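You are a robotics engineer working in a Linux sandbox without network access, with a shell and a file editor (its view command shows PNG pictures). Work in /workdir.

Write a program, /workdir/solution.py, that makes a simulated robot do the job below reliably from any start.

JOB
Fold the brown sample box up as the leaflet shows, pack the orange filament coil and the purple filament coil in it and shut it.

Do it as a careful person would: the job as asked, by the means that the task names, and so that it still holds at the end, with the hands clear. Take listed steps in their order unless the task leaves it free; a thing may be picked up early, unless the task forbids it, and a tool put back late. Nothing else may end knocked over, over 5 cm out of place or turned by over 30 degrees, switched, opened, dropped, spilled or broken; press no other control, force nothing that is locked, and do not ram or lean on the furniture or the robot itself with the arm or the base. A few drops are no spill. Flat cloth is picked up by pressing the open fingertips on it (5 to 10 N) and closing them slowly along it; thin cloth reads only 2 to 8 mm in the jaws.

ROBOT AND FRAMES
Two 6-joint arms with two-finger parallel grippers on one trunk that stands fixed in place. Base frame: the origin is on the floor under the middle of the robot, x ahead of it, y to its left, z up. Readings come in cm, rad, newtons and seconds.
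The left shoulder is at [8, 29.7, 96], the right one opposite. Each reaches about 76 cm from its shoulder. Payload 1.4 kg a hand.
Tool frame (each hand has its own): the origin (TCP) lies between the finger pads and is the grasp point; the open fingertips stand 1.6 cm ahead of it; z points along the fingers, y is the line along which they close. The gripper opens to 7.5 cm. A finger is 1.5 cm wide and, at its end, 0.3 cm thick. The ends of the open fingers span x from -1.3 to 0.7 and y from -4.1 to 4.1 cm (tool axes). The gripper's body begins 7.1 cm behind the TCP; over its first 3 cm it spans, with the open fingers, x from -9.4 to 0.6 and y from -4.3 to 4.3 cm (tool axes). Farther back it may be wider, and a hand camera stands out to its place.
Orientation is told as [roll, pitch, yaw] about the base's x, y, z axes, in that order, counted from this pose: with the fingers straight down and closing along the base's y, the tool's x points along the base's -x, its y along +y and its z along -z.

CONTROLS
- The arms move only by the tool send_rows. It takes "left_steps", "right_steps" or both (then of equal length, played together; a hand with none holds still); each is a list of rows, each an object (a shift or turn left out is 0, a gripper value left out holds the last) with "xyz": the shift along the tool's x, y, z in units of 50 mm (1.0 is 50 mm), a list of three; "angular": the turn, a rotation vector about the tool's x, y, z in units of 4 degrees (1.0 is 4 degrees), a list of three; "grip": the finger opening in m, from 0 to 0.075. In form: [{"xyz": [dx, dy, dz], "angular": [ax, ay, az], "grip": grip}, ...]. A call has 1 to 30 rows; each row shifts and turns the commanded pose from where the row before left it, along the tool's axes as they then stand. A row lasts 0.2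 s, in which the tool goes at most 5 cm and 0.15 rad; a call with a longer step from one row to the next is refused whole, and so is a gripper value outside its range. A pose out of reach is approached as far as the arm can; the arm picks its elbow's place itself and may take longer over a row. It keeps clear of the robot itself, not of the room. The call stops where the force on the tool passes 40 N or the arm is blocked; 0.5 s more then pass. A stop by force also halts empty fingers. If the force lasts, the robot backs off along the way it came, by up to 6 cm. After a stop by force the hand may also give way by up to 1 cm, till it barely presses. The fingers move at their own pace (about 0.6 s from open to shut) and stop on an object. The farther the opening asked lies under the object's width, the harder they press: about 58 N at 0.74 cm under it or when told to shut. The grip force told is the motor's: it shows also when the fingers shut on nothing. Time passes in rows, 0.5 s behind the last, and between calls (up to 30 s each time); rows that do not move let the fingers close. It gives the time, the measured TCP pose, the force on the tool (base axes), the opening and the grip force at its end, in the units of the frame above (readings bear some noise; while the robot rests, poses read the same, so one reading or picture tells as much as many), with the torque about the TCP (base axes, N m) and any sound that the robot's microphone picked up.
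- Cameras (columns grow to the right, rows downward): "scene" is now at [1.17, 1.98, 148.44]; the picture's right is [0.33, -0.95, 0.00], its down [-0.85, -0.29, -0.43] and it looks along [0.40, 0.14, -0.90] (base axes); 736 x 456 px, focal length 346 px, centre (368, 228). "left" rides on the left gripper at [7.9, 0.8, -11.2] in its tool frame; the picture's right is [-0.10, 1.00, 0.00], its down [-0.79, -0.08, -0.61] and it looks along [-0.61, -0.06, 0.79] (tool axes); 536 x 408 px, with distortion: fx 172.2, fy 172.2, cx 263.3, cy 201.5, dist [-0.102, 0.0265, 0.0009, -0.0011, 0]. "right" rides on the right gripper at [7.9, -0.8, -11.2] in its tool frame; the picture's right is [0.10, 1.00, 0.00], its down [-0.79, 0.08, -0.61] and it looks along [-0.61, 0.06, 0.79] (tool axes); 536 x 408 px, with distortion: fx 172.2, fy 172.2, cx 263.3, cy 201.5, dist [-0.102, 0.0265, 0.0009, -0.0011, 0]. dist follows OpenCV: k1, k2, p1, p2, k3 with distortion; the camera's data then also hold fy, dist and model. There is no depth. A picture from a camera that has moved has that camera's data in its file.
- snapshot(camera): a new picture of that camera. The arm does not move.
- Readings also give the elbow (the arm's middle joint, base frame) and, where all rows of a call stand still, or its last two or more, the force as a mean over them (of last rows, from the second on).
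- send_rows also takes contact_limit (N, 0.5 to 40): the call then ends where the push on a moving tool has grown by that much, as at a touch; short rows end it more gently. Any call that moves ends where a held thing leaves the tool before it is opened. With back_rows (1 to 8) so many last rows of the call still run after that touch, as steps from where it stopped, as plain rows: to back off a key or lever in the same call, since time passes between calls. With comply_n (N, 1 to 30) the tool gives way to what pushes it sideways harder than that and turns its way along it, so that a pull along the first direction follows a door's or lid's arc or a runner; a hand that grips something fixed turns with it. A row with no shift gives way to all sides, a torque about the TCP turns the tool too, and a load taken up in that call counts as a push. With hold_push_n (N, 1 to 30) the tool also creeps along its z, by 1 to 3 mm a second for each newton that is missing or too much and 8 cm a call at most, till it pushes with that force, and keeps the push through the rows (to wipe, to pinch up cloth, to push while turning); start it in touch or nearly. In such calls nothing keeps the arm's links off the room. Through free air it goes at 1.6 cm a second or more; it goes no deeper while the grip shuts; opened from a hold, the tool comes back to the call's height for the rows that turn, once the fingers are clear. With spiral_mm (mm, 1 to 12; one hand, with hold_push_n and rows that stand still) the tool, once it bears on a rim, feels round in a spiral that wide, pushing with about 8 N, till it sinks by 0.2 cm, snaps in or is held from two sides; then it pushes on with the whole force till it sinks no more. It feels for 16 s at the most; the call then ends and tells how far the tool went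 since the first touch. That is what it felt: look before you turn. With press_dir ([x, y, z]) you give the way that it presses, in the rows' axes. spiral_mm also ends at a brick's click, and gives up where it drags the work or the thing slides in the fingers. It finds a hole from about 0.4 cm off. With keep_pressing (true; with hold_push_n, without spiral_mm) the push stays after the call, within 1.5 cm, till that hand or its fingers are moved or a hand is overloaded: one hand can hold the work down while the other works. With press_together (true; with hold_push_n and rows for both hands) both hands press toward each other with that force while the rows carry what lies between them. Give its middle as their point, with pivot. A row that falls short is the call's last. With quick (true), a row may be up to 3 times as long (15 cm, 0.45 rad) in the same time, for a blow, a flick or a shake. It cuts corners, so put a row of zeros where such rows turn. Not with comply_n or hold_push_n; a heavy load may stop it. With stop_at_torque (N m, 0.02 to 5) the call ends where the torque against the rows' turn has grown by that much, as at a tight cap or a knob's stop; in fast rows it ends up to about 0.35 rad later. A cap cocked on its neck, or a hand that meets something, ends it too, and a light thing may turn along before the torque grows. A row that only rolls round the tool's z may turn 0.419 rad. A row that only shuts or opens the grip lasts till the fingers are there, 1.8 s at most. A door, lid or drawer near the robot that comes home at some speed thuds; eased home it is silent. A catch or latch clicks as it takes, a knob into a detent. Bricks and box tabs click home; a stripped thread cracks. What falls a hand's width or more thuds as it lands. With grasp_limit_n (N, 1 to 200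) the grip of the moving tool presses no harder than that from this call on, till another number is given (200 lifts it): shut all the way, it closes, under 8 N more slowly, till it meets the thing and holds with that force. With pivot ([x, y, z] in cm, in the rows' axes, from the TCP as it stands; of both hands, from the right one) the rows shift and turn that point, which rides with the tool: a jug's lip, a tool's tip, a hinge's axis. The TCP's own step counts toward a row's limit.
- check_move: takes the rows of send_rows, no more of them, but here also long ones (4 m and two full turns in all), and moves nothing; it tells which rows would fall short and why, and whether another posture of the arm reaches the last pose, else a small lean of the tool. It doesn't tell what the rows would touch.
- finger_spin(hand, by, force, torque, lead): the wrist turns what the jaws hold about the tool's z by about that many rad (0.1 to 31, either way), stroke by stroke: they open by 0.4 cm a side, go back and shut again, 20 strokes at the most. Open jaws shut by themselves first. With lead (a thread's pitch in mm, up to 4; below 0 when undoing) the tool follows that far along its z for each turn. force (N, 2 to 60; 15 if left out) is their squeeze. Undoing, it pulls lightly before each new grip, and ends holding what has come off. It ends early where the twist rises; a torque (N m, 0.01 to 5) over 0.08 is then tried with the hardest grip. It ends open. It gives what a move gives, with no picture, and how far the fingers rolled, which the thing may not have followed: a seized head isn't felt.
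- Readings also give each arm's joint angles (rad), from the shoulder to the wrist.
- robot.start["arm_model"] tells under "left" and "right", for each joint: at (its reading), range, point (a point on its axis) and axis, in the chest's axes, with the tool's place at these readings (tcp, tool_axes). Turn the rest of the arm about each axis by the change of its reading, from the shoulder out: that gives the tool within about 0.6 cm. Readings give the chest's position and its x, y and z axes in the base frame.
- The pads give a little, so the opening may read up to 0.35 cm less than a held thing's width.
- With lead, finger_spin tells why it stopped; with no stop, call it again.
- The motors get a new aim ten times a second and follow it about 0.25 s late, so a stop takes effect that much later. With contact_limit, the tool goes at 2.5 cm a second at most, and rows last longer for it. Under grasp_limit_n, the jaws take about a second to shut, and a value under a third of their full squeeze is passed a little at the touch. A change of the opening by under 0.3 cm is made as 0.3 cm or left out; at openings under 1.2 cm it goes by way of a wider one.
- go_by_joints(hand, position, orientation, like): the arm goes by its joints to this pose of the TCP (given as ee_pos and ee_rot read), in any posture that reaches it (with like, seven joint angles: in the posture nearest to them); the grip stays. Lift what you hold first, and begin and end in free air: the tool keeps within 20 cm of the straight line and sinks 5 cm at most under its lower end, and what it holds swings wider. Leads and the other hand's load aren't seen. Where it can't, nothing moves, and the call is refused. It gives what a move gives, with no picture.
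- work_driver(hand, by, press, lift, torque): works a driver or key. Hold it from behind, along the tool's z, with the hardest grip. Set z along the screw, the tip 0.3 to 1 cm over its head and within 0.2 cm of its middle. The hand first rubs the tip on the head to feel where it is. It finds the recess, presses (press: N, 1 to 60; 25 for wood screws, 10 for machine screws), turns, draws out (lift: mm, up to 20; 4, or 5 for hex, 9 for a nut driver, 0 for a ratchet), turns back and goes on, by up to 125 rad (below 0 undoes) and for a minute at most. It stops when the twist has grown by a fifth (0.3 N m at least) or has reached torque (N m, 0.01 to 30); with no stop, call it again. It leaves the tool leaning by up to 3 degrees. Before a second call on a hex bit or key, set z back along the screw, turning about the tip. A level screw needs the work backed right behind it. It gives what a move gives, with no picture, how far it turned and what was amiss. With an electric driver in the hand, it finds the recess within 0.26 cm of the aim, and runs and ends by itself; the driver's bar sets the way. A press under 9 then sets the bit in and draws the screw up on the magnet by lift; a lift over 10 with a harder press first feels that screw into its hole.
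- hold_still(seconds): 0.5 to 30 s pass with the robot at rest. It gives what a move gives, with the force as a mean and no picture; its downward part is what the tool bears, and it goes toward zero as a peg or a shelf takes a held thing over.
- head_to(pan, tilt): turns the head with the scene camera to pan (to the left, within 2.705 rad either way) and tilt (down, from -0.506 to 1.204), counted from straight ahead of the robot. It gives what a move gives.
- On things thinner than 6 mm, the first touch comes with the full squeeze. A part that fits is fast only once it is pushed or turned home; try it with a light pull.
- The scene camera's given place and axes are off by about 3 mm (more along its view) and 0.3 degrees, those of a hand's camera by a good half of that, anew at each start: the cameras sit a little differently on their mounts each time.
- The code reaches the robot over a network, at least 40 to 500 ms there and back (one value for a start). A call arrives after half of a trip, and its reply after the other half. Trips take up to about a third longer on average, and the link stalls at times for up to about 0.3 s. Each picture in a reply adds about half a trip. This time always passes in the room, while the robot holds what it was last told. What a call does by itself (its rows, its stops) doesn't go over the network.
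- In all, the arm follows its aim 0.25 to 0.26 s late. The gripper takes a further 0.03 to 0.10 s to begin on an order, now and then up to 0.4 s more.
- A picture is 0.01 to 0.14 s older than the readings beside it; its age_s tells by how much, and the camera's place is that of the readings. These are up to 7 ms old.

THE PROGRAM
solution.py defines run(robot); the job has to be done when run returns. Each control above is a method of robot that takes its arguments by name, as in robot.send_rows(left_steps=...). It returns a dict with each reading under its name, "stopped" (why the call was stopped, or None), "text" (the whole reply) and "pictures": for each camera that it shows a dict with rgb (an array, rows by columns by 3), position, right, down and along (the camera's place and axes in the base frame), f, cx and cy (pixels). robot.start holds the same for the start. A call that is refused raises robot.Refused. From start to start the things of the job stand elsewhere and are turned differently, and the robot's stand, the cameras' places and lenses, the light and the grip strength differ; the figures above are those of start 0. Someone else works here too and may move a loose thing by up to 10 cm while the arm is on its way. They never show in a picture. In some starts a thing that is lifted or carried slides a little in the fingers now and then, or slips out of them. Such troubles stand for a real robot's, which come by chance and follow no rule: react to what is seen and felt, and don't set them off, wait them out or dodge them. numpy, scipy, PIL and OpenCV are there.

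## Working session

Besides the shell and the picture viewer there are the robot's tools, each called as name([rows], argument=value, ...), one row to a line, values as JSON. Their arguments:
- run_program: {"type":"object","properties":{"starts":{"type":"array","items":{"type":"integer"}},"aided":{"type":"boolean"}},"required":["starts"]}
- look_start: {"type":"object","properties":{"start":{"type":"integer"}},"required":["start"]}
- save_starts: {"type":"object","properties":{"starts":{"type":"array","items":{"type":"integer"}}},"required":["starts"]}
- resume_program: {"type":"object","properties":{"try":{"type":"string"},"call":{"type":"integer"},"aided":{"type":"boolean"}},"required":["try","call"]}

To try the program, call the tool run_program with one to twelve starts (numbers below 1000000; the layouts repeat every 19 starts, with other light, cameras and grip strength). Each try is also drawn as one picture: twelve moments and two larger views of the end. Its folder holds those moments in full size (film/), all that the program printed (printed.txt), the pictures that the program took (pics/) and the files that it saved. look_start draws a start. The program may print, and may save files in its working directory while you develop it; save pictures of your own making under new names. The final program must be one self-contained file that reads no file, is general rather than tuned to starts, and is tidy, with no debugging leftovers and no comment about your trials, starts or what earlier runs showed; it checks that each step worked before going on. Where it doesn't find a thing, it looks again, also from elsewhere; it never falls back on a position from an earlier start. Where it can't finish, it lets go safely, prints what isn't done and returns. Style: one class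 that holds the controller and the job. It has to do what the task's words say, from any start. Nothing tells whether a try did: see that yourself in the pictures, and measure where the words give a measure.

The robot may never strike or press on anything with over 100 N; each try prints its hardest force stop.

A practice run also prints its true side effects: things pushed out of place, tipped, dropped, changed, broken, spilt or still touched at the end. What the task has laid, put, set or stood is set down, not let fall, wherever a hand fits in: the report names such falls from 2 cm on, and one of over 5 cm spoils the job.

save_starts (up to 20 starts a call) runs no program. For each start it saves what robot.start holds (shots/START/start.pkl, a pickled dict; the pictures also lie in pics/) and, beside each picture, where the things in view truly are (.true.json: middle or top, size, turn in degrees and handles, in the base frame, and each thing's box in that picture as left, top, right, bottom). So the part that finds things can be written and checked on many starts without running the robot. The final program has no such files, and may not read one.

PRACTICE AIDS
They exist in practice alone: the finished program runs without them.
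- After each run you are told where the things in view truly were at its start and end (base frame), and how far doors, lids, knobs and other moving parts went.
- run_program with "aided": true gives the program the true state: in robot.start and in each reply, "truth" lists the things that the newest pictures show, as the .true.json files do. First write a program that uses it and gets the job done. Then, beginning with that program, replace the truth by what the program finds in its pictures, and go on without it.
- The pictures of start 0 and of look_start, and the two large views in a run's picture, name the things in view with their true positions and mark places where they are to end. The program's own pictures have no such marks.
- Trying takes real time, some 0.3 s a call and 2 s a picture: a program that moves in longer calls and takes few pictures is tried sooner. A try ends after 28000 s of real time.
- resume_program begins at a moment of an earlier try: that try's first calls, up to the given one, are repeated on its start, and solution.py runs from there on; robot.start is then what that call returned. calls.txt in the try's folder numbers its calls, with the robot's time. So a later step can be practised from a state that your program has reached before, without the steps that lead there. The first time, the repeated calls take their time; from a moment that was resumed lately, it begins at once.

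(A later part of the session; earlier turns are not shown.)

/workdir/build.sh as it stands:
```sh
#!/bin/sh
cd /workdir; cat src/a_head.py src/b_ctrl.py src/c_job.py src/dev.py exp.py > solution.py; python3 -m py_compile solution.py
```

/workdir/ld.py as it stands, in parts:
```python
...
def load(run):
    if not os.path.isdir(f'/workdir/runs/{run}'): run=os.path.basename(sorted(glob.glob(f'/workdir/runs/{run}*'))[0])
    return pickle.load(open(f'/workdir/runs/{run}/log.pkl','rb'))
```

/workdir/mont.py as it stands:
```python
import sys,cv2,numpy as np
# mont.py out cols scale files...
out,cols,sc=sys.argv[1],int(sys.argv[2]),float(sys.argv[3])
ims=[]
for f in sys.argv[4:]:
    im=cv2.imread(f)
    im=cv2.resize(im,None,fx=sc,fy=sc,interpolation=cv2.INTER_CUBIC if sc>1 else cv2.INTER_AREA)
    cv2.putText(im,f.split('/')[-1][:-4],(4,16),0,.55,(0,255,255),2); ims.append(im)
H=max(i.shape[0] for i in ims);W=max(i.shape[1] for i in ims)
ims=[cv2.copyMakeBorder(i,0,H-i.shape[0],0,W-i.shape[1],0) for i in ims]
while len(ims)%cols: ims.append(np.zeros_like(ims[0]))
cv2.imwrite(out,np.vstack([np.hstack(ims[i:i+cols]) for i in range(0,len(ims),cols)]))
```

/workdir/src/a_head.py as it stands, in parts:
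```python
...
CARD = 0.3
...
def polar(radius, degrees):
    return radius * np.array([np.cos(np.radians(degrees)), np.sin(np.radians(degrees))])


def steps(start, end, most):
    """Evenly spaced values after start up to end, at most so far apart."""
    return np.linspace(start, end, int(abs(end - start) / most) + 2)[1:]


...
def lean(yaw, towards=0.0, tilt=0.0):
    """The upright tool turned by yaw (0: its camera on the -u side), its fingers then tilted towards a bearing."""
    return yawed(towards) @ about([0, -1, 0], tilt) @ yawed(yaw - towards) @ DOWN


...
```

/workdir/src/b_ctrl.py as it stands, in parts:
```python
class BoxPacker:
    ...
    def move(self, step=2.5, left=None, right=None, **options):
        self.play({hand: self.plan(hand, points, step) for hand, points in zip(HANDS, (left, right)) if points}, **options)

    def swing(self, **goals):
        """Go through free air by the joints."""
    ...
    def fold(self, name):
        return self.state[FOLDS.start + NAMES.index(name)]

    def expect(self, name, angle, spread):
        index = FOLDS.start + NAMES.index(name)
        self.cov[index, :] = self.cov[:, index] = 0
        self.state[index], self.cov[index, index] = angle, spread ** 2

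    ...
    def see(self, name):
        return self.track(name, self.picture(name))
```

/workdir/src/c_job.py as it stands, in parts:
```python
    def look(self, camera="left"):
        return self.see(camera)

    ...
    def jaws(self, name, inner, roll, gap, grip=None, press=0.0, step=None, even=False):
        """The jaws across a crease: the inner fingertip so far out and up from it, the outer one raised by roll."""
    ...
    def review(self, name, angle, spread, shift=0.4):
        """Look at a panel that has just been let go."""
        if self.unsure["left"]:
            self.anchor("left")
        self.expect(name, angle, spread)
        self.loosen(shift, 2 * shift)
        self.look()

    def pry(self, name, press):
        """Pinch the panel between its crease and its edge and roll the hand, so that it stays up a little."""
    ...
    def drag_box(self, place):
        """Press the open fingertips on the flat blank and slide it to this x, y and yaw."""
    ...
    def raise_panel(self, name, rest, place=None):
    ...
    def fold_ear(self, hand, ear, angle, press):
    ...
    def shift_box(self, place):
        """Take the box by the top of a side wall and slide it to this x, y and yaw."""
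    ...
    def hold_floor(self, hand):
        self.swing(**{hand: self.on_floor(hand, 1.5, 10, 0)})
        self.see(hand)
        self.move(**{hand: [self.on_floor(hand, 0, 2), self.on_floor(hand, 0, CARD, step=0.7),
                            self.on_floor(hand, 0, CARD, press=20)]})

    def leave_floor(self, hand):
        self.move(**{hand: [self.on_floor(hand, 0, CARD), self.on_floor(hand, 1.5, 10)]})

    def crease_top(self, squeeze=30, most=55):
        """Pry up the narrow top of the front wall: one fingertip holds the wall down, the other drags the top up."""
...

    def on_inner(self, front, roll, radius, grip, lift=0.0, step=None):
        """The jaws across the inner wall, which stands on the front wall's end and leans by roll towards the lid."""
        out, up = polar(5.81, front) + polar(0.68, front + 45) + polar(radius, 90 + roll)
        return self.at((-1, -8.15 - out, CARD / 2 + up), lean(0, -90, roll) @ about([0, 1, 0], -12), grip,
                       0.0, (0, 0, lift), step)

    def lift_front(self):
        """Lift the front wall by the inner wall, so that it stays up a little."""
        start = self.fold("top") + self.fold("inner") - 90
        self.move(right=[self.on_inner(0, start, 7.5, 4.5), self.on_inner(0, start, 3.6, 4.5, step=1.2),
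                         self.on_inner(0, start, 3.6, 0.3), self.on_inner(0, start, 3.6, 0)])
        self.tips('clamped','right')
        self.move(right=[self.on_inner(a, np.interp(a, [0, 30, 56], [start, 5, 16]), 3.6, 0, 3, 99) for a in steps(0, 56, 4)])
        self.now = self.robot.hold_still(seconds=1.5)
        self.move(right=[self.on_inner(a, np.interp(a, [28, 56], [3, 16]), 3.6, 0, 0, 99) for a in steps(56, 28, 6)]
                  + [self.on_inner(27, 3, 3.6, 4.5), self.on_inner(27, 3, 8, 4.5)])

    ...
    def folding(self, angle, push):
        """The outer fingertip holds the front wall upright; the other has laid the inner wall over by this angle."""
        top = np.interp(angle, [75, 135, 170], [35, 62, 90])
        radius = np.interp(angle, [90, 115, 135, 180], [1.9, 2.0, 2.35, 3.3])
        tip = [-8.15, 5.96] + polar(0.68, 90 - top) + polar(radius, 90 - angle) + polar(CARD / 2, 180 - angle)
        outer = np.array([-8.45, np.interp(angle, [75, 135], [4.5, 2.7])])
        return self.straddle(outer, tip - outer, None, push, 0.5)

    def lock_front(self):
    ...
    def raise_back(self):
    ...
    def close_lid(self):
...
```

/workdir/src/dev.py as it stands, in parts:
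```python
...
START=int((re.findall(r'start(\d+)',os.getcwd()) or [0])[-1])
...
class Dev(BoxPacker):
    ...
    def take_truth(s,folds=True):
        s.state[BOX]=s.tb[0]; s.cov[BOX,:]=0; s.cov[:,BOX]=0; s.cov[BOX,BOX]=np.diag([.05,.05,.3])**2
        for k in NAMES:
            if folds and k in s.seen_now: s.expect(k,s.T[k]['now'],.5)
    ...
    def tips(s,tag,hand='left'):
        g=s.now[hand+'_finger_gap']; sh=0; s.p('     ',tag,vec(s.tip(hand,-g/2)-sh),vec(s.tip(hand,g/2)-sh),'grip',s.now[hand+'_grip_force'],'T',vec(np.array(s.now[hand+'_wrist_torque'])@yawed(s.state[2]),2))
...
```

View /workdir/start0/pics/000_scene.png

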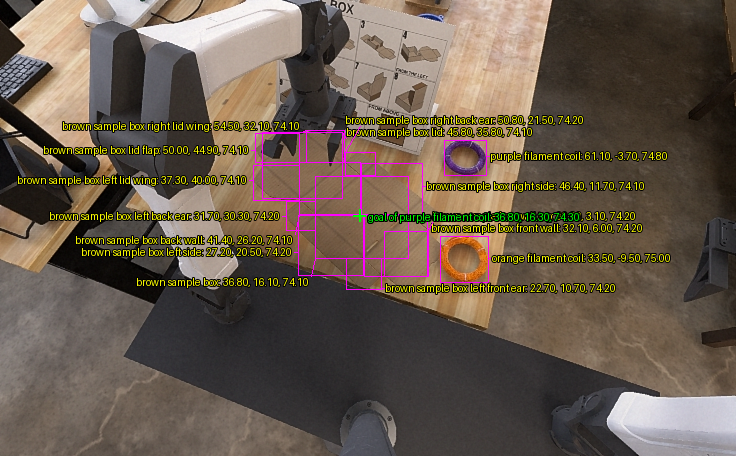

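```bash
cd /workdir && python3 -c "
import json
for t in json.load(open('shots/12/pics/000_scene.true.json')) if isinstance(json.load(open('shots/12/pics/000_scene.true.json')),list) else json.load(open('shots/12/pics/000_scene.true.json')).items():
    print(t)
" | cut -c1-420; ls runs/031_start12 runs/029_start12 | head -80; cat ld.py lk.sh tr.py
```

```text
('time_s', 0.0)
('things', [{'name': 'brown sample box', 'centre': [36.4, 14.1, 74.2], 'size': [15.3, 16.3, 0.3], 'yaw': -5.0, 'tilt': 0, 'foot_top_z': [74.0, 74.3], 'box': [294, 214, 360, 268]}, {'name': 'orange filament coil', 'centre': [32.3, -21.4, 74.8], 'size': [10.8, 10.8, 1.7], 'yaw': 78.0, 'tilt': 0, 'foot_top_z': [74.0, 75.7], 'box': [433, 240, 473, 277]}, {'name': 'brown sample box inside', 'top': [36.4, 14.3, 74.3], 'siz
runs/029_start12:
calls.txt
film
film.png
fit_005_left.jpg
fit_007_left.jpg
fit_009_left.jpg
fit_012_left.jpg
fit_015_left.jpg
fit_019_left.jpg
fit_023_left.jpg
fit_030_left.jpg
fit_035_left.jpg
fit_038_left.jpg
fit_042_left.jpg
fit_046_left.jpg
fit_051_left.jpg
fit_056_left.jpg
fit_061_left.jpg
fit_065_left.jpg
fit_069_left.jpg
fit_073_left.jpg
fit_078_left.jpg
fit_083_left.jpg
fit_088_left.jpg
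fit_091_left.jpg
fit_096_left.jpg
fit_098_left.jpg
fit_103_left.jpg
fit_105_left.jpg
fit_110_left.jpg
fit_112_left.jpg
fit_116_left.jpg
fit_120_right.jpg
fit_122_right.jpg
fit_124_right.jpg
fit_129_right.jpg
fit_131_right.jpg
fit_133_left.jpg
fit_139_right.jpg
log.pkl
pics
printed.txt
solution.py
trace.txt

runs/031_start12:
calls.txt
film
film.png
log.pkl
printed.txt
solution.py
trace.txt
exec(''.join(open('/workdir/src/'+f).read() for f in sorted(__import__('os').listdir('/workdir/src')) if f.endswith('.py')))
import glob
def load(run):
    if not os.path.isdir(f'/workdir/runs/{run}'): run=os.path.basename(sorted(glob.glob(f'/workdir/runs/{run}*'))[0])
    return pickle.load(open(f'/workdir/runs/{run}/log.pkl','rb'))
#!/bin/sh
# compact lock trace of the newest run (or the named one)
d=$(ls -d runs/${1:-0}* | tail -1); sed -E 's/ E[nf]B=-?[0-9?]+//g; s/ \| box.*//; s/ t=[0-9]+//' $d/trace.txt | cut -c1-170 | tail -${2:-40}
import sys,re,glob
# tr.py run from_call to_call [-s: keep see lines in full] ; prints only truth values that changed
run=sys.argv[1]; a=int(sys.argv[2]) if len(sys.argv)>2 else 0; b=int(sys.argv[3]) if len(sys.argv)>3 else 9999
flags=sys.argv[4] if len(sys.argv)>4 else ''
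d=[p for p in sorted(glob.glob(f'/workdir/runs/{run}*')) if p.endswith(run)] or sorted(glob.glob(f'/workdir/runs/{run}*'))
last={}; box=None; n=0
for l in open(d[0]+'/trace.txt'):
    l=l.rstrip(); m=re.match(r'#(\d+)',l)
    if m: n=int(m[1])
    def vals(t): return {k:int(v) for k,v,q in re.findall(r'([A-Za-z]+)=(-?\d+)(\??)',t) if k!='t'}
    if '| box' in l:
        head,bx=l.split('| box'); 
        if 'TRUE' in head: head,tt=head.split('TRUE')
        else:
            mm=re.search(r' (?!t=)[A-Za-z]+=-?\d',head); tt=head[mm.start():] if mm else ''; head=head[:mm.start()] if mm else head
        tv=vals(tt); ch=' '.join(f'{k}={tv.get(k,0)}' for k in {**last,**tv} if abs(tv.get(k,0)-last.get(k,0))>2)
        for k in {**last,**tv}:
            if abs(tv.get(k,0)-last.get(k,0))>2: last[k]=tv.get(k,0)
        p=[float(x) for x in re.findall(r'-?[\d.]+',bx)[:3]]; bt=''
        if box is None or max(abs(p[0]-box[0]),abs(p[1]-box[1]),abs(p[2]-box[2])/4)>.35 or 'tilt' in bx: box=p; bt=' box'+bx
        if ' see ' in head:
            ev=vals(head); e=[float(x) for x in re.findall(r'-?[\d.]+',head[head.rindex('('):])]
            sh=re.search(r'see (\w+) share ([\d.]+)',head)
            bad=' '.join(f'{k}:{ev.get(k,0)}/{tv.get(k,0)}' for k in {**ev,**tv} if abs(ev.get(k,0)-tv.get(k,0))>4)
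            l=f'#{n} see {sh[1][0]} {sh[2]} err({e[0]-p[0]:.1f},{e[1]-p[1]:.1f},{e[2]-p[2]:.1f}) {bad} {ch}{bt}'
            if 's' in flags and not bad: continue
        else: l=re.sub(r' t=\d+','',head).rstrip()+' '+ch+bt
    elif l.startswith('      ') and 't' in flags: continue
    if a<=n<=b: print(l.strip()[:200])
```

```bash
cd /workdir && python3 -c "
import json
for t in json.load(open('shots/12/pics/000_scene.true.json'))['things']:
    print(t)
" | cut -c1-330; ls pics pics/* | head -30; python3 -c "
exec(open('ld.py').read())
L=load('029_start12')
import cv2
for e in L:
    if e['n'] in (5,7,9,122,131) and e['call']=='snapshot':
        p=list(e['reply']['pictures'].values())[0]; cv2.imwrite('v/s%d.png'%e['n'],p['rgb'][...,::-1])
"; python3 mont.py v/a.png 2 1.5 v/s5.png v/s7.png v/s122.png v/s131.png
```

```text
{'name': 'brown sample box', 'centre': [36.4, 14.1, 74.2], 'size': [15.3, 16.3, 0.3], 'yaw': -5.0, 'tilt': 0, 'foot_top_z': [74.0, 74.3], 'box': [294, 214, 360, 268]}
{'name': 'orange filament coil', 'centre': [32.3, -21.4, 74.8], 'size': [10.8, 10.8, 1.7], 'yaw': 78.0, 'tilt': 0, 'foot_top_z': [74.0, 75.7], 'box': [433, 240, 473, 277]}
{'name': 'brown sample box inside', 'top': [36.4, 14.3, 74.3], 'size': [12.6, 12.6], 'yaw': -5.0}
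{'name': 'purple filament coil', 'centre': [61.8, -16.3, 74.8], 'size': [10.8, 10.8, 1.7], 'yaw': -154.0, 'tilt': 0, 'foot_top_z': [74.0, 75.7], 'box': [412, 160, 441, 187]}
{'name': 'brown sample box left side', 'centre': [25.9, 15.0, 74.2], 'moves': 'turns', 'axis': [0.08, 1.0, 0.0], 'pivot': [28.8, 14.8, 74.2], 'now': -0.0, 'shut_open': [90.0, 0.0], 'box': [290, 261, 351, 288]}
{'name': 'brown sample box left front ear', 'centre': [25.0, 4.3, 74.2], 'handles': [[25.9, 1.9, 74.2]], 'moves': 'turns', 'axis': [-1.0, 0.08, 0.0], 'pivot': [25.2, 7.2, 74.2], 'now': 0.0, 'shut_open': [90.0, 0.0], 'box': [347, 269, 372, 290]}
{'name': 'brown sample box front wall', 'centre': [35.5, 3.1, 74.2], 'moves': 'turns', 'axis': [-1.0, 0.08, 0.0], 'pivot': [35.7, 6.0, 74.2], 'now': 0.0, 'shut_open': [90.0, 0.0], 'box': [352, 220, 379, 271]}
{'name': 'brown sample box wall top', 'centre': [35.2, -0.1, 74.2], 'moves': 'turns', 'axis': [-1.0, 0.08, 0.0], 'pivot': [35.2, 0.2, 74.2], 'now': -0.0, 'shut_open': [90.0, 0.0], 'box': [373, 223, 381, 270]}
{'name': 'brown sample box inner wall', 'centre': [35.0, -3.3, 74.2], 'handles': [[34.8, -5.4, 74.2]], 'moves': 'turns', 'axis': [-1.0, 0.08, 0.0], 'pivot': [35.2, -0.5, 74.2], 'now': -0.0, 'shut_open': [90.0, 0.0], 'box': [375, 224, 400, 272]}
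{'name': 'brown sample box left back ear', 'centre': [26.8, 25.7, 74.2], 'handles': [[28.1, 27.9, 74.2]], 'moves': 'turns', 'axis': [1.0, -0.08, 0.0], 'pivot': [26.5, 22.8, 74.2], 'now': -0.0, 'shut_open': [90.0, 0.0], 'box': [270, 259, 295, 280]}
{'name': 'brown sample box back wall', 'centre': [37.3, 25.2, 74.2], 'moves': 'turns', 'axis': [1.0, -0.08, 0.0], 'pivot': [37.1, 22.3, 74.2], 'now': -0.1, 'shut_open': [90.0, 0.0], 'box': [274, 212, 307, 261]}
{'name': 'brown sample box right side', 'centre': [46.9, 13.3, 74.2], 'moves': 'turns', 'axis': [-0.08, -1.0, 0.0], 'pivot': [44.0, 13.5, 74.2], 'now': -0.0, 'shut_open': [90.0, 0.0], 'box': [308, 199, 362, 220]}
{'name': 'brown sample box right front ear', 'centre': [46.0, 2.5, 74.2], 'handles': [[45.4, 0.3, 74.2]], 'moves': 'turns', 'axis': [-1.0, 0.08, 0.0], 'pivot': [46.3, 5.5, 74.2], 'now': 0.0, 'shut_open': [90.0, 0.0], 'box': [359, 205, 380, 222]}
{'name': 'brown sample box right back ear', 'centre': [47.8, 24.0, 74.2], 'handles': [[47.6, 26.3, 74.2]], 'moves': 'turns', 'axis': [1.0, -0.08, 0.0], 'pivot': [47.7, 21.0, 74.2], 'now': -0.0, 'shut_open': [90.0, 0.0], 'box': [289, 201, 311, 214]}
{'name': 'brown sample box lid', 'centre': [38.2, 35.7, 74.2], 'moves': 'turns', 'axis': [1.0, -0.08, 0.0], 'pivot': [37.6, 28.0, 74.1], 'now': 0.0, 'shut_open': [90.0, 0.0], 'box': [223, 207, 288, 257]}
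{'name': 'brown sample box left lid wing', 'centre': [28.8, 36.8, 74.2], 'handles': [[27.0, 38.4, 74.2]], 'moves': 'turns', 'axis': [0.08, 1.0, 0.0], 'pivot': [31.0, 36.3, 74.2], 'now': -0.0, 'shut_open': [90.0, 0.0], 'box': [225, 250, 272, 271]}
pics:ls: cannot access 'pics/*': No such file or directory
```

View /workdir/v/a.png

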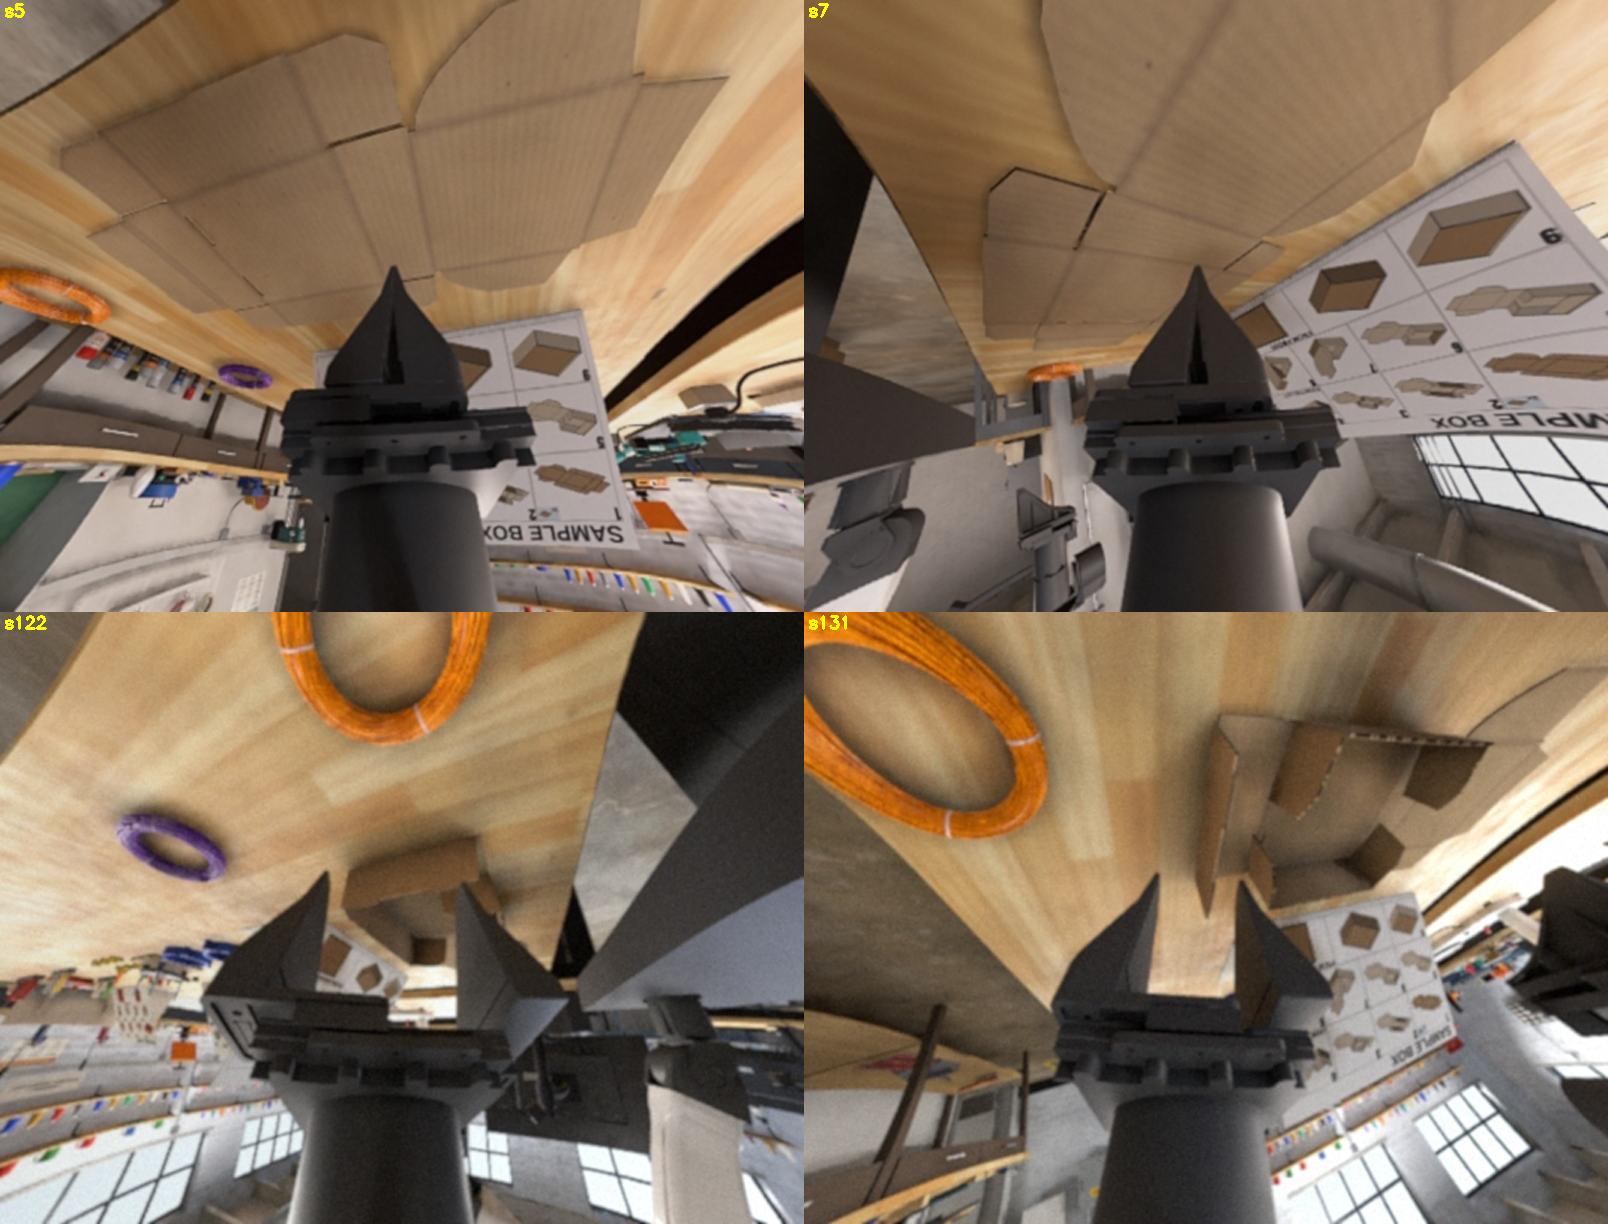

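```bash
cd /workdir && python3 tr.py 029_start12 14 34; grep -n "^#2[4-9]\|^#30" runs/029_start12/trace.txt | cut -c1-200
```

```text
#14 L(-2.0,-13.6,4.0) d(-0.5,-0.1,-0.3) F(0,-1,1) g7.5
#15 see l 0.66 err(0.0,-0.1,0.0)
#16 L(-2.0,-13.3,0.3) d(0.1,-0.6,0.2) F(-1,0,6) g7.5
#17 L(-2.0,-14.2,0.3) d(0.3,0,-0.2) F(-2,-4,18) g5.2 top=4 inner=43
#18 L(-2.0,-13.6,5.5) d(-0.2,0,0.2) F(-6,7,1) g7.5 top=0 inner=16
#19 see l 0.73 err(-0.1,-0.2,0.1)
#20 L(-2.0,-13.2,0.3) d(0.2,-0.4,0.2) F(0,0,2) g7.5
#21 L(-2.0,-14.2,0.3) d(0.5,0.3,-0.3) F(-1,-5,18) g5.0 inner=62
#22 L(-2.0,-13.6,5.5) d(-0.3,0,0.2) F(-6,6,0) g7.5 inner=27
#23 see l 0.64 err(-0.2,-0.2,0.0)
#24 L(-2.0,-11.5,9.0) d(-0.3,0.3,-0.2) F(6,-4,1) g7.5
#25 L(-2.0,-13.2,0.3) d(0.3,-0.3,0.1) F(1,0,4) g7.2
TEXT stopped in row 23 (left hand): the held thing left the tool; CMD=MEAS
#27 L(-2.0,-14.2,0.3) d(0.8,0.4,-0.1) F(1,-2,20) g4.5 inner=69 box(38.4,15.3,-0.9)
#28 L(-2.0,-13.6,5.5) d(0,0,-0.7) F(-6,6,-1) g7.5 inner=37
#30 see l 0.68 err(0.0,-0.4,0.0)
#31 L(-2.0,-14.0,0.3) d(0.3,0,-0.1) F(1,-3,17) g2.4 top=9 inner=71
#32 L(-2.0,-13.9,0.6) d(0.2,0.4,-0.4) F(-2,4,24) g0.5 top=73 inner=80
rolled (-1.8,-13.6,0.3) (-1.8,-13.4,-0.1) grip 27.7 T (0.22,-0.19,-0.10)
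#34 L(-2.0,-15.5,8.0) d(0,-0.1,-0.4) F(1,0,-2) g5.0 top=40 inner=44
22:#24 t=47 L(-2.0,-11.5,9.0) d(-0.3,0.3,-0.2) F(6,-4,1) g7.5 inner=27 | box(38.2,15.2,-1.3)
23:#25 t=49 L(-2.0,-13.2,0.3) d(0.3,-0.3,0.1) F(1,0,4) g7.2 inner=27 | box(38.2,15.2,-1.3)
25:#27 t=56 L(-2.0,-14.2,0.3) d(0.8,0.4,-0.1) F(1,-2,20) g4.5 inner=69 | box(38.4,15.3,-0.9)
26:#28 t=59 L(-2.0,-13.6,5.5) d(0,0,-0.7) F(-6,6,-1) g7.5 inner=37 | box(38.4,15.2,-0.9)
27:#30 see left share 0.68 (0.2s) est inner=36 (38.4,14.8,-0.9) TRUE inner=37 | box(38.4,15.2,-0.9)
```

```bash
cd /workdir && cat > exp.py <<'EOF'
RESUME=('029_start12',36)
def experiment(d):
    s=d
    def at(mid,roll,gap,press=0.0,step=99,height=CARD,grip=None):
        return s.jaws("inner",(-0.6+mid-gap/2,height),roll,gap,grip,press,step,True)
    for k in range(3):
        s.move(left=[at(0.7,0,4,step=2.5,height=8),at(0.5,0,4,step=1.5,height=1.5),at(0.3,0,4,step=0.7),at(0.3,0,4,12,1)])
        s.move(left=[at(0.3,0,g,12) for g in (3,2,1.2)]+[at(0.3,0,0.8,12,grip=0)]*4,sliding=True); s.tips('shut')
        for a,b in ((0,15),(15,30),(30,45),(45,58)):
            s.move(left=[at(np.interp(r,[0,30],[0.3,0.1]),r,np.interp(r,[0,30],[0.8,0.5]),16,grip=0) for r in steps(a,b,3)],sliding=True); s.tips('roll')
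        s.now=s.robot.hold_still(seconds=2)
        s.move(left=[at(0.1,30,0.5,8,1,grip=0),at(0.3,5,4,step=1.5,height=1),at(0.5,0,5,step=2.5,height=8)],sliding=True)
        s.take_truth(); s.see('left')
EOF
./build.sh; sed -n 30,40p runs/029_start12/calls.txt
```

```text
30 60.4 s snapshot
31 65.5 s send_rows
32 70.1 s send_rows
33 72.7 s hold_still
34 76.5 s send_rows
35 76.6 s snapshot
36 81.9 s send_rows
37 83.1 s send_rows
38 83.2 s snapshot
39 85.0 s send_rows
40 90.3 s send_rows
```

resume_program(try="029_start12", call=36, aided=true)

```text
start 12: the program ran to its end; ended at 146 s after 27 calls; force stops 0; side effects: none; picture: runs/032_start12/film.png
truly, at the start (base frame, cm): brown sample box middle [36.4, 14.1, 74.2], turned -5.0 degrees; orange filament coil middle [32.3, -21.4, 74.8], turned 78.0 degrees; brown sample box inside top [36.4, 14.3, 74.3], turned -5.0 degrees; purple filament coil middle [61.8, -16.3, 74.8], turned -154.0 degrees; brown sample box left side middle [25.9, 15.0, 74.2], turned to -0.0 degrees (shut 90.0, open 0.0); brown sample box left front ear middle [25.0, 4.3, 74.2], turned to 0.0 degrees (shut 90.0, open 0.0); brown sample box front wall middle [35.5, 3.1, 74.2], turned to 0.0 degrees (shut 90.0, open 0.0); brown sample box wall top middle [35.2, -0.1, 74.2], turned to -0.0 degrees (shut 90.0, open 0.0); brown sample box inner wall middle [35.0, -3.3, 74.2], turned to -0.0 degrees (shut 90.0, open 0.0); brown sample box left back ear middle [26.8, 25.7, 74.2], turned to -0.0 degrees (shut 90.0, open 0.0); brown sample box back wall middle [37.3, 25.2, 74.2], turned to -0.1 degrees (shut 90.0, open 0.0); brown sample box right side middle [46.9, 13.3, 74.2], turned to -0.0 degrees (shut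 90.0, open 0.0); brown sample box right front ear middle [46.0, 2.5, 74.2], turned to 0.0 degrees (shut 90.0, open 0.0); brown sample box right back ear middle [47.8, 24.0, 74.2], turned to -0.0 degrees (shut 90.0, open 0.0); brown sample box lid middle [38.2, 35.7, 74.2], turned to 0.0 degrees (shut 90.0, open 0.0); brown sample box left lid wing middle [28.8, 36.8, 74.2], turned to -0.0 degrees (shut 90.0, open 0.0)
truly, at the end (base frame, cm): brown sample box middle [39.0, 17.7, 74.1], turned -1.0 degrees; orange filament coil middle [32.3, -21.4, 74.8], turned 78.0 degrees; brown sample box inside top [39.0, 17.8, 74.3], turned -1.0 degrees; purple filament coil middle [61.8, -16.3, 74.8], turned -154.0 degrees; brown sample box inner wall middle [38.7, 3.8, 77.6], turned to 28.8 degrees (shut 90.0, open 0.0); brown sample box wall top middle [38.7, 3.6, 74.5], turned to 67.5 degrees (shut 90.0, open 0.0); brown sample box front wall middle [38.8, 6.6, 74.1], turned to -0.0 degrees (shut 90.0, open 0.0); brown sample box left front ear middle [28.2, 7.1, 74.2], turned to 0.2 degrees (shut 90.0, open 0.0); brown sample box right front ear middle [49.3, 6.7, 74.2], turned to 0.4 degrees (shut 90.0, open 0.0); brown sample box left side middle [28.4, 17.9, 74.2], turned to 0.2 degrees (shut 90.0, open 0.0); brown sample box right side middle [49.5, 17.4, 74.2], turned to 0.2 degrees (shut 90.0, open 0.0); brown sample box back wall middle [39.2, 28.7, 74.1], turned to 0.0 degrees (shut 90.0, open 0.0); brown sample box left back ear middle [28.7, 28.6, 74.2], turned to 0.1 degrees (shut 90.0, open 0.0); brown sample box right back ear middle [49.7, 28.2, 74.2], turned to 0.1 degrees (shut 90.0, open 0.0); leaflet middle [67.3, 24.2, 87.3], turned -91.0 degrees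; brown sample box lid middle [39.4, 39.3, 74.1], turned to -0.0 degrees (shut 90.0, open 0.0)
truly, parts that move: brown sample box left side turns from 90 (shut) to 0 (open) degrees: -0 at the start, -0 to 0.2 on the way, 0.2 at the end; brown sample box left front ear turns from 90 (shut) to 0 (open) degrees: 0 at the start, 0 to 0.3 on the way, 0.2 at the end; brown sample box front wall turns from 90 (shut) to 0 (open) degrees: 0 at the start, -0.2 to 0.7 on the way, -0 at the end; brown sample box wall top turns from 90 (shut) to 0 (open) degrees: -0 at the start, -0.6 to 116.6 on the way, 67.5 at the end; brown sample box inner wall turns from 90 (shut) to 0 (open) degrees: -0 at the start, -0 to 79.8 on the way, 28.8 at the end; brown sample box left back ear turns from 90 (shut) to 0 (open) degrees: -0 at the start, -0 to 0.1 on the way, 0.1 at the end; brown sample box back wall turns from 90 (shut) to 0 (open) degrees: -0.1 at the start, -0.1 to 0.1 on the way, 0 at the end; brown sample box right side turns from 90 (shut) to 0 (open) degrees: -0 at the start, -0 to 0.3 on the way, 0.2 at the end
```

```bash
cd /workdir && ./lk.sh 0 70
```

```text
RESUMED ('029_start12', 36) ee diff ['(0,0,0.02)', '(0.01,0.01,0.01)']
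#37 L(-2.0,-14.2,0.3) d(0.1,-0.1,-0.1) F(0,-1,17) g4.0 top=40 inner=44
#38 L(-2.0,-14.2,0.3) d(0.2,0.6,-0.1) F(1,-2,17) g0.4 top=56 inner=37
      shut (-1.8,-13.9,0.2) (-1.8,-13.4,0.2) grip 50.9 T (0.17,-0.02,0.06)
#39 L(-2.0,-14.1,0.4) d(0.2,0.8,-0.1) F(3,-3,17) g0.4 top=76 inner=31
      roll (-1.8,-13.5,0.3) (-1.8,-13.1,0.2) grip 51.2 T (0.34,0.17,0.14)
#40 L(-2.0,-14.0,0.4) d(0.2,0.9,-0.2) F(0,-3,19) g0.3 top=90 inner=31
      roll (-1.8,-13.3,0.3) (-1.8,-13.0,0.2) grip 50.6 T (0.48,-0.10,0.31)
#41 L(-2.0,-14.0,0.5) d(0.2,1.0,-0.3) F(-2,3,26) g0.3 top=98 inner=38
      roll (-1.8,-13.1,0.3) (-1.8,-12.9,0) grip 51.6 T (0.48,-0.14,0.22)
#42 L(-2.0,-13.9,0.5) d(0.1,0.8,-0.4) F(-1,3,24) g0.3 top=106 inner=45
      roll (-1.9,-13.3,0.3) (-1.9,-13.1,0) grip 51.7 T (0.41,-0.21,-0.15)
#44 L(-2.0,-14.5,8.0) d(-0.1,-0.1,-0.4) F(0,0,-3) g5.0 top=60 inner=43
#45 see left share 0.78 (0.1s) est top=60 inner=42 (38.7,16.3,-0.4) TRUE top=60 inner=43
#46 L(-2.0,-14.2,0.3) d(0.3,0.1,-0.1) F(0,-3,16) g4.0 top=60 inner=43
#47 L(-2.0,-14.2,0.3) d(0.4,0.8,-0.1) F(-1,0,17) g0.6 top=78 inner=16
      shut (-1.6,-13.8,0.2) (-1.6,-13.1,0.2) grip 11.8 T (0.15,-0.07,0.04)
#48 L(-2.0,-14.1,0.4) d(0.4,0.8,-0.1) F(1,-3,16) g0.2 top=97 inner=6
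      roll (-1.6,-13.4,0.3) (-1.6,-13.2,0.2) grip 50.9 T (0.18,-0.15,0.24)
#49 L(-2.0,-14.0,0.4) d(0.4,0.9,-0.2) F(1,-4,17) g0.2 top=106 inner=12
      roll (-1.6,-13.2,0.3) (-1.6,-13.0,0.2) grip 51.1 T (0.52,0.03,0.23)
#50 L(-2.0,-14.0,0.5) d(0.3,1.0,-0.4) F(0,0,23) g0.3 top=112 inner=24
      roll (-1.7,-13.1,0.2) (-1.7,-12.9,0) grip 50.5 T (0.51,0.15,0)
#51 L(-2.0,-13.9,0.5) d(0.2,0.8,-0.4) F(0,3,25) g0.3 top=116 inner=33
      roll (-1.8,-13.2,0.2) (-1.8,-13.1,0) grip 51.0 T (0.50,0.05,-0.38)
#53 L(-2.0,-14.5,8.0) d(0,-0.2,-0.3) F(1,0,-2) g5.0 top=68 inner=29
#54 see left share 0.77 (0.1s) est top=67 inner=29 (38.8,17.1,-0.5) TRUE top=68 inner=29
#55 L(-2.0,-14.2,0.3) d(0.2,0.1,-0.1) F(0,-3,16) g4.0 top=67 inner=29
#56 L(-2.0,-14.2,0.3) d(0.6,0.6,0) F(-2,1,18) g0.3 top=79 inner=12
      shut (-1.4,-13.8,0.3) (-1.4,-13.5,0.3) grip 50.9 T (0.02,-0.20,0.07)
#57 L(-2.0,-14.1,0.4) d(0.6,0.8,-0.1) F(3,-4,17) g0.2 top=96 inner=8
      roll (-1.4,-13.5,0.3) (-1.4,-13.2,0.2) grip 51.4 T (0.31,0.37,0.03)
#58 L(-2.0,-14.0,0.4) d(0.5,0.8,-0.2) F(2,-3,17) g0.3 top=104 inner=15
      roll (-1.5,-13.3,0.3) (-1.5,-13.1,0.2) grip 51.4 T (0.52,0.22,0.11)
#59 L(-2.0,-14.0,0.5) d(0.4,0.9,-0.4) F(0,0,24) g0.3 top=109 inner=26
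      roll (-1.6,-13.2,0.2) (-1.6,-13.0,0) grip 50.8 T (0.53,0.15,0)
#60 L(-2.0,-13.9,0.5) d(0.4,0.7,-0.4) F(1,4,24) g0.3 top=114 inner=35
      roll (-1.6,-13.3,0.2) (-1.6,-13.2,0) grip 51.6 T (0.47,0.24,-0.76)
#62 L(-2.0,-14.5,8.0) d(0.1,-0.2,-0.1) F(1,1,-1) g5.0 top=68 inner=29
#63 see left share 0.76 (0.1s) est top=67 inner=29 (39.0,17.7,-1.1) TRUE top=68 inner=29
```

```bash
cd /workdir && python3 - <<'EOF'
s=open('src/c_job.py').read()
a=s.index("    def on_inner(")
s=s[:a]+'''    def deepen_top(self):
        """Clamp the top together with the inner wall, right down at its crease, and lay both over."""
        def across(middle, roll, gap, press=0.0, step=99, height=CARD, grip=None):
            return self.jaws("inner", (middle - 0.6 - gap / 2, height), roll, gap, grip, press, step, True)

        self.move(left=[across(0.7, 0, 4, step=2.5, height=8), across(0.5, 0, 4, step=1.5, height=1.5),
                        across(0.3, 0, 4, step=0.7), across(0.3, 0, 4, 12, 1)]
                  + [across(0.3, 0, gap, 12) for gap in (3, 2, 1.2)] + [across(0.3, 0, 0.8, 12, grip=0)] * 5, sliding=True)
        self.move(left=[across(np.interp(roll, [0, 30], [0.3, 0.1]), roll, np.interp(roll, [0, 30], [0.8, 0.5]), 16, grip=0)
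                        for roll in steps(0, 58, 3)], sliding=True)
        self.now = self.robot.hold_still(seconds=2)
        self.move(left=[across(0.1, 30, 0.5, 8, 1, grip=0), across(0.3, 5, 4, step=1.5, height=1),
                        across(0.5, 0, 5, step=2.5, height=8)], sliding=True)
        self.expect("top", 62, 4)
        self.review("inner", 36, 8, 1)

'''+s[a:]
s=s.replace('''out, up = polar(5.81, front) + polar(0.68, front + 45) + polar(radius, 90 + roll)''','''out, up = polar(5.81, front) + polar(0.68, front + self.fold("top")) + polar(radius, 90 + roll)''')
s=s.replace('''np.interp(a, [0, 30, 56], [start, 5, 16])''','''np.interp(a, [0, 56], [start, 18])''')
s=s.replace("top = np.interp(angle, [75, 135, 170], [35, 62, 90])","top = np.interp(angle, [90, 160], [60, 90])")
open('src/c_job.py','w').write(s)
EOF
cat > exp.py <<'EOF'
def calib(d):
    for k in range(2):
        d.swing(left=d.at((-3,12+3*k,10-4*k),lean(-10-40*k,-30,15+20*k),0)); d.see('left')
def experiment(d):
    flap,wing,passes={12:(100,90,1),31:(100,90,2),50:(82,90,2)}[START]
    d.use_truth=True
    d.take_truth(); d.swing(right=d.at((-8,-45,22),lean(0),0)); calib(d)
    d.drag_box(np.array([38.,16,0]))
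    d.raise_panel('inner',26)
    if d.fold('inner')<33: d.pry('inner',17)
    d.crease_top(30,55)
    for k in range(passes): d.deepen_top()
    d.raise_panel(('side',-1),84)
    d.raise_panel(('side',1),84)
    for ear in (('ear',1,1),('ear',-1,1),('ear',-1,-1)): d.fold_ear('left',ear,148,9)
    d.shift_box((38,9,0))
    d.swing(left=d.at((0,16,14),lean(0),0))
    for k in range(2):
        d.swing(right=d.at((-3,-20-3*k,14-3*k),lean(30+30*k,60,10+15*k),7.5)); d.see('right')
    d.fold_ear('right',('ear',1,-1),148,9)
    d.swing(right=d.on_inner(0,0,10,4.5)); d.look('right')
    d.hold_floor('left'); d.lift_front()
    d.expect('front',27,6); d.expect('inner',d.fold('inner'),5); d.look('right')
    d.lock_front(); d.leave_floor('left')
    if d.T['front']['now']<85: return
    for k in ('front','top','inner',('side',1),('side',-1),('ear',1,-1),('ear',-1,-1)): d.expect(k,89,2)
    d.look('right'); d.swing(right=d.at((0,-20,14),lean(0),0))
    d.raise_panel('flap',flap)
    d.raise_panel(('wing',-1),wing)
    d.raise_panel(('wing',1),wing)
    d.shift_box((38,9,0))
    d.raise_back()
    d.close_lid()
    d.now=d.robot.hold_still(seconds=3); d.see('scene')
EOF
./build.sh
```

```text
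(no output)
```

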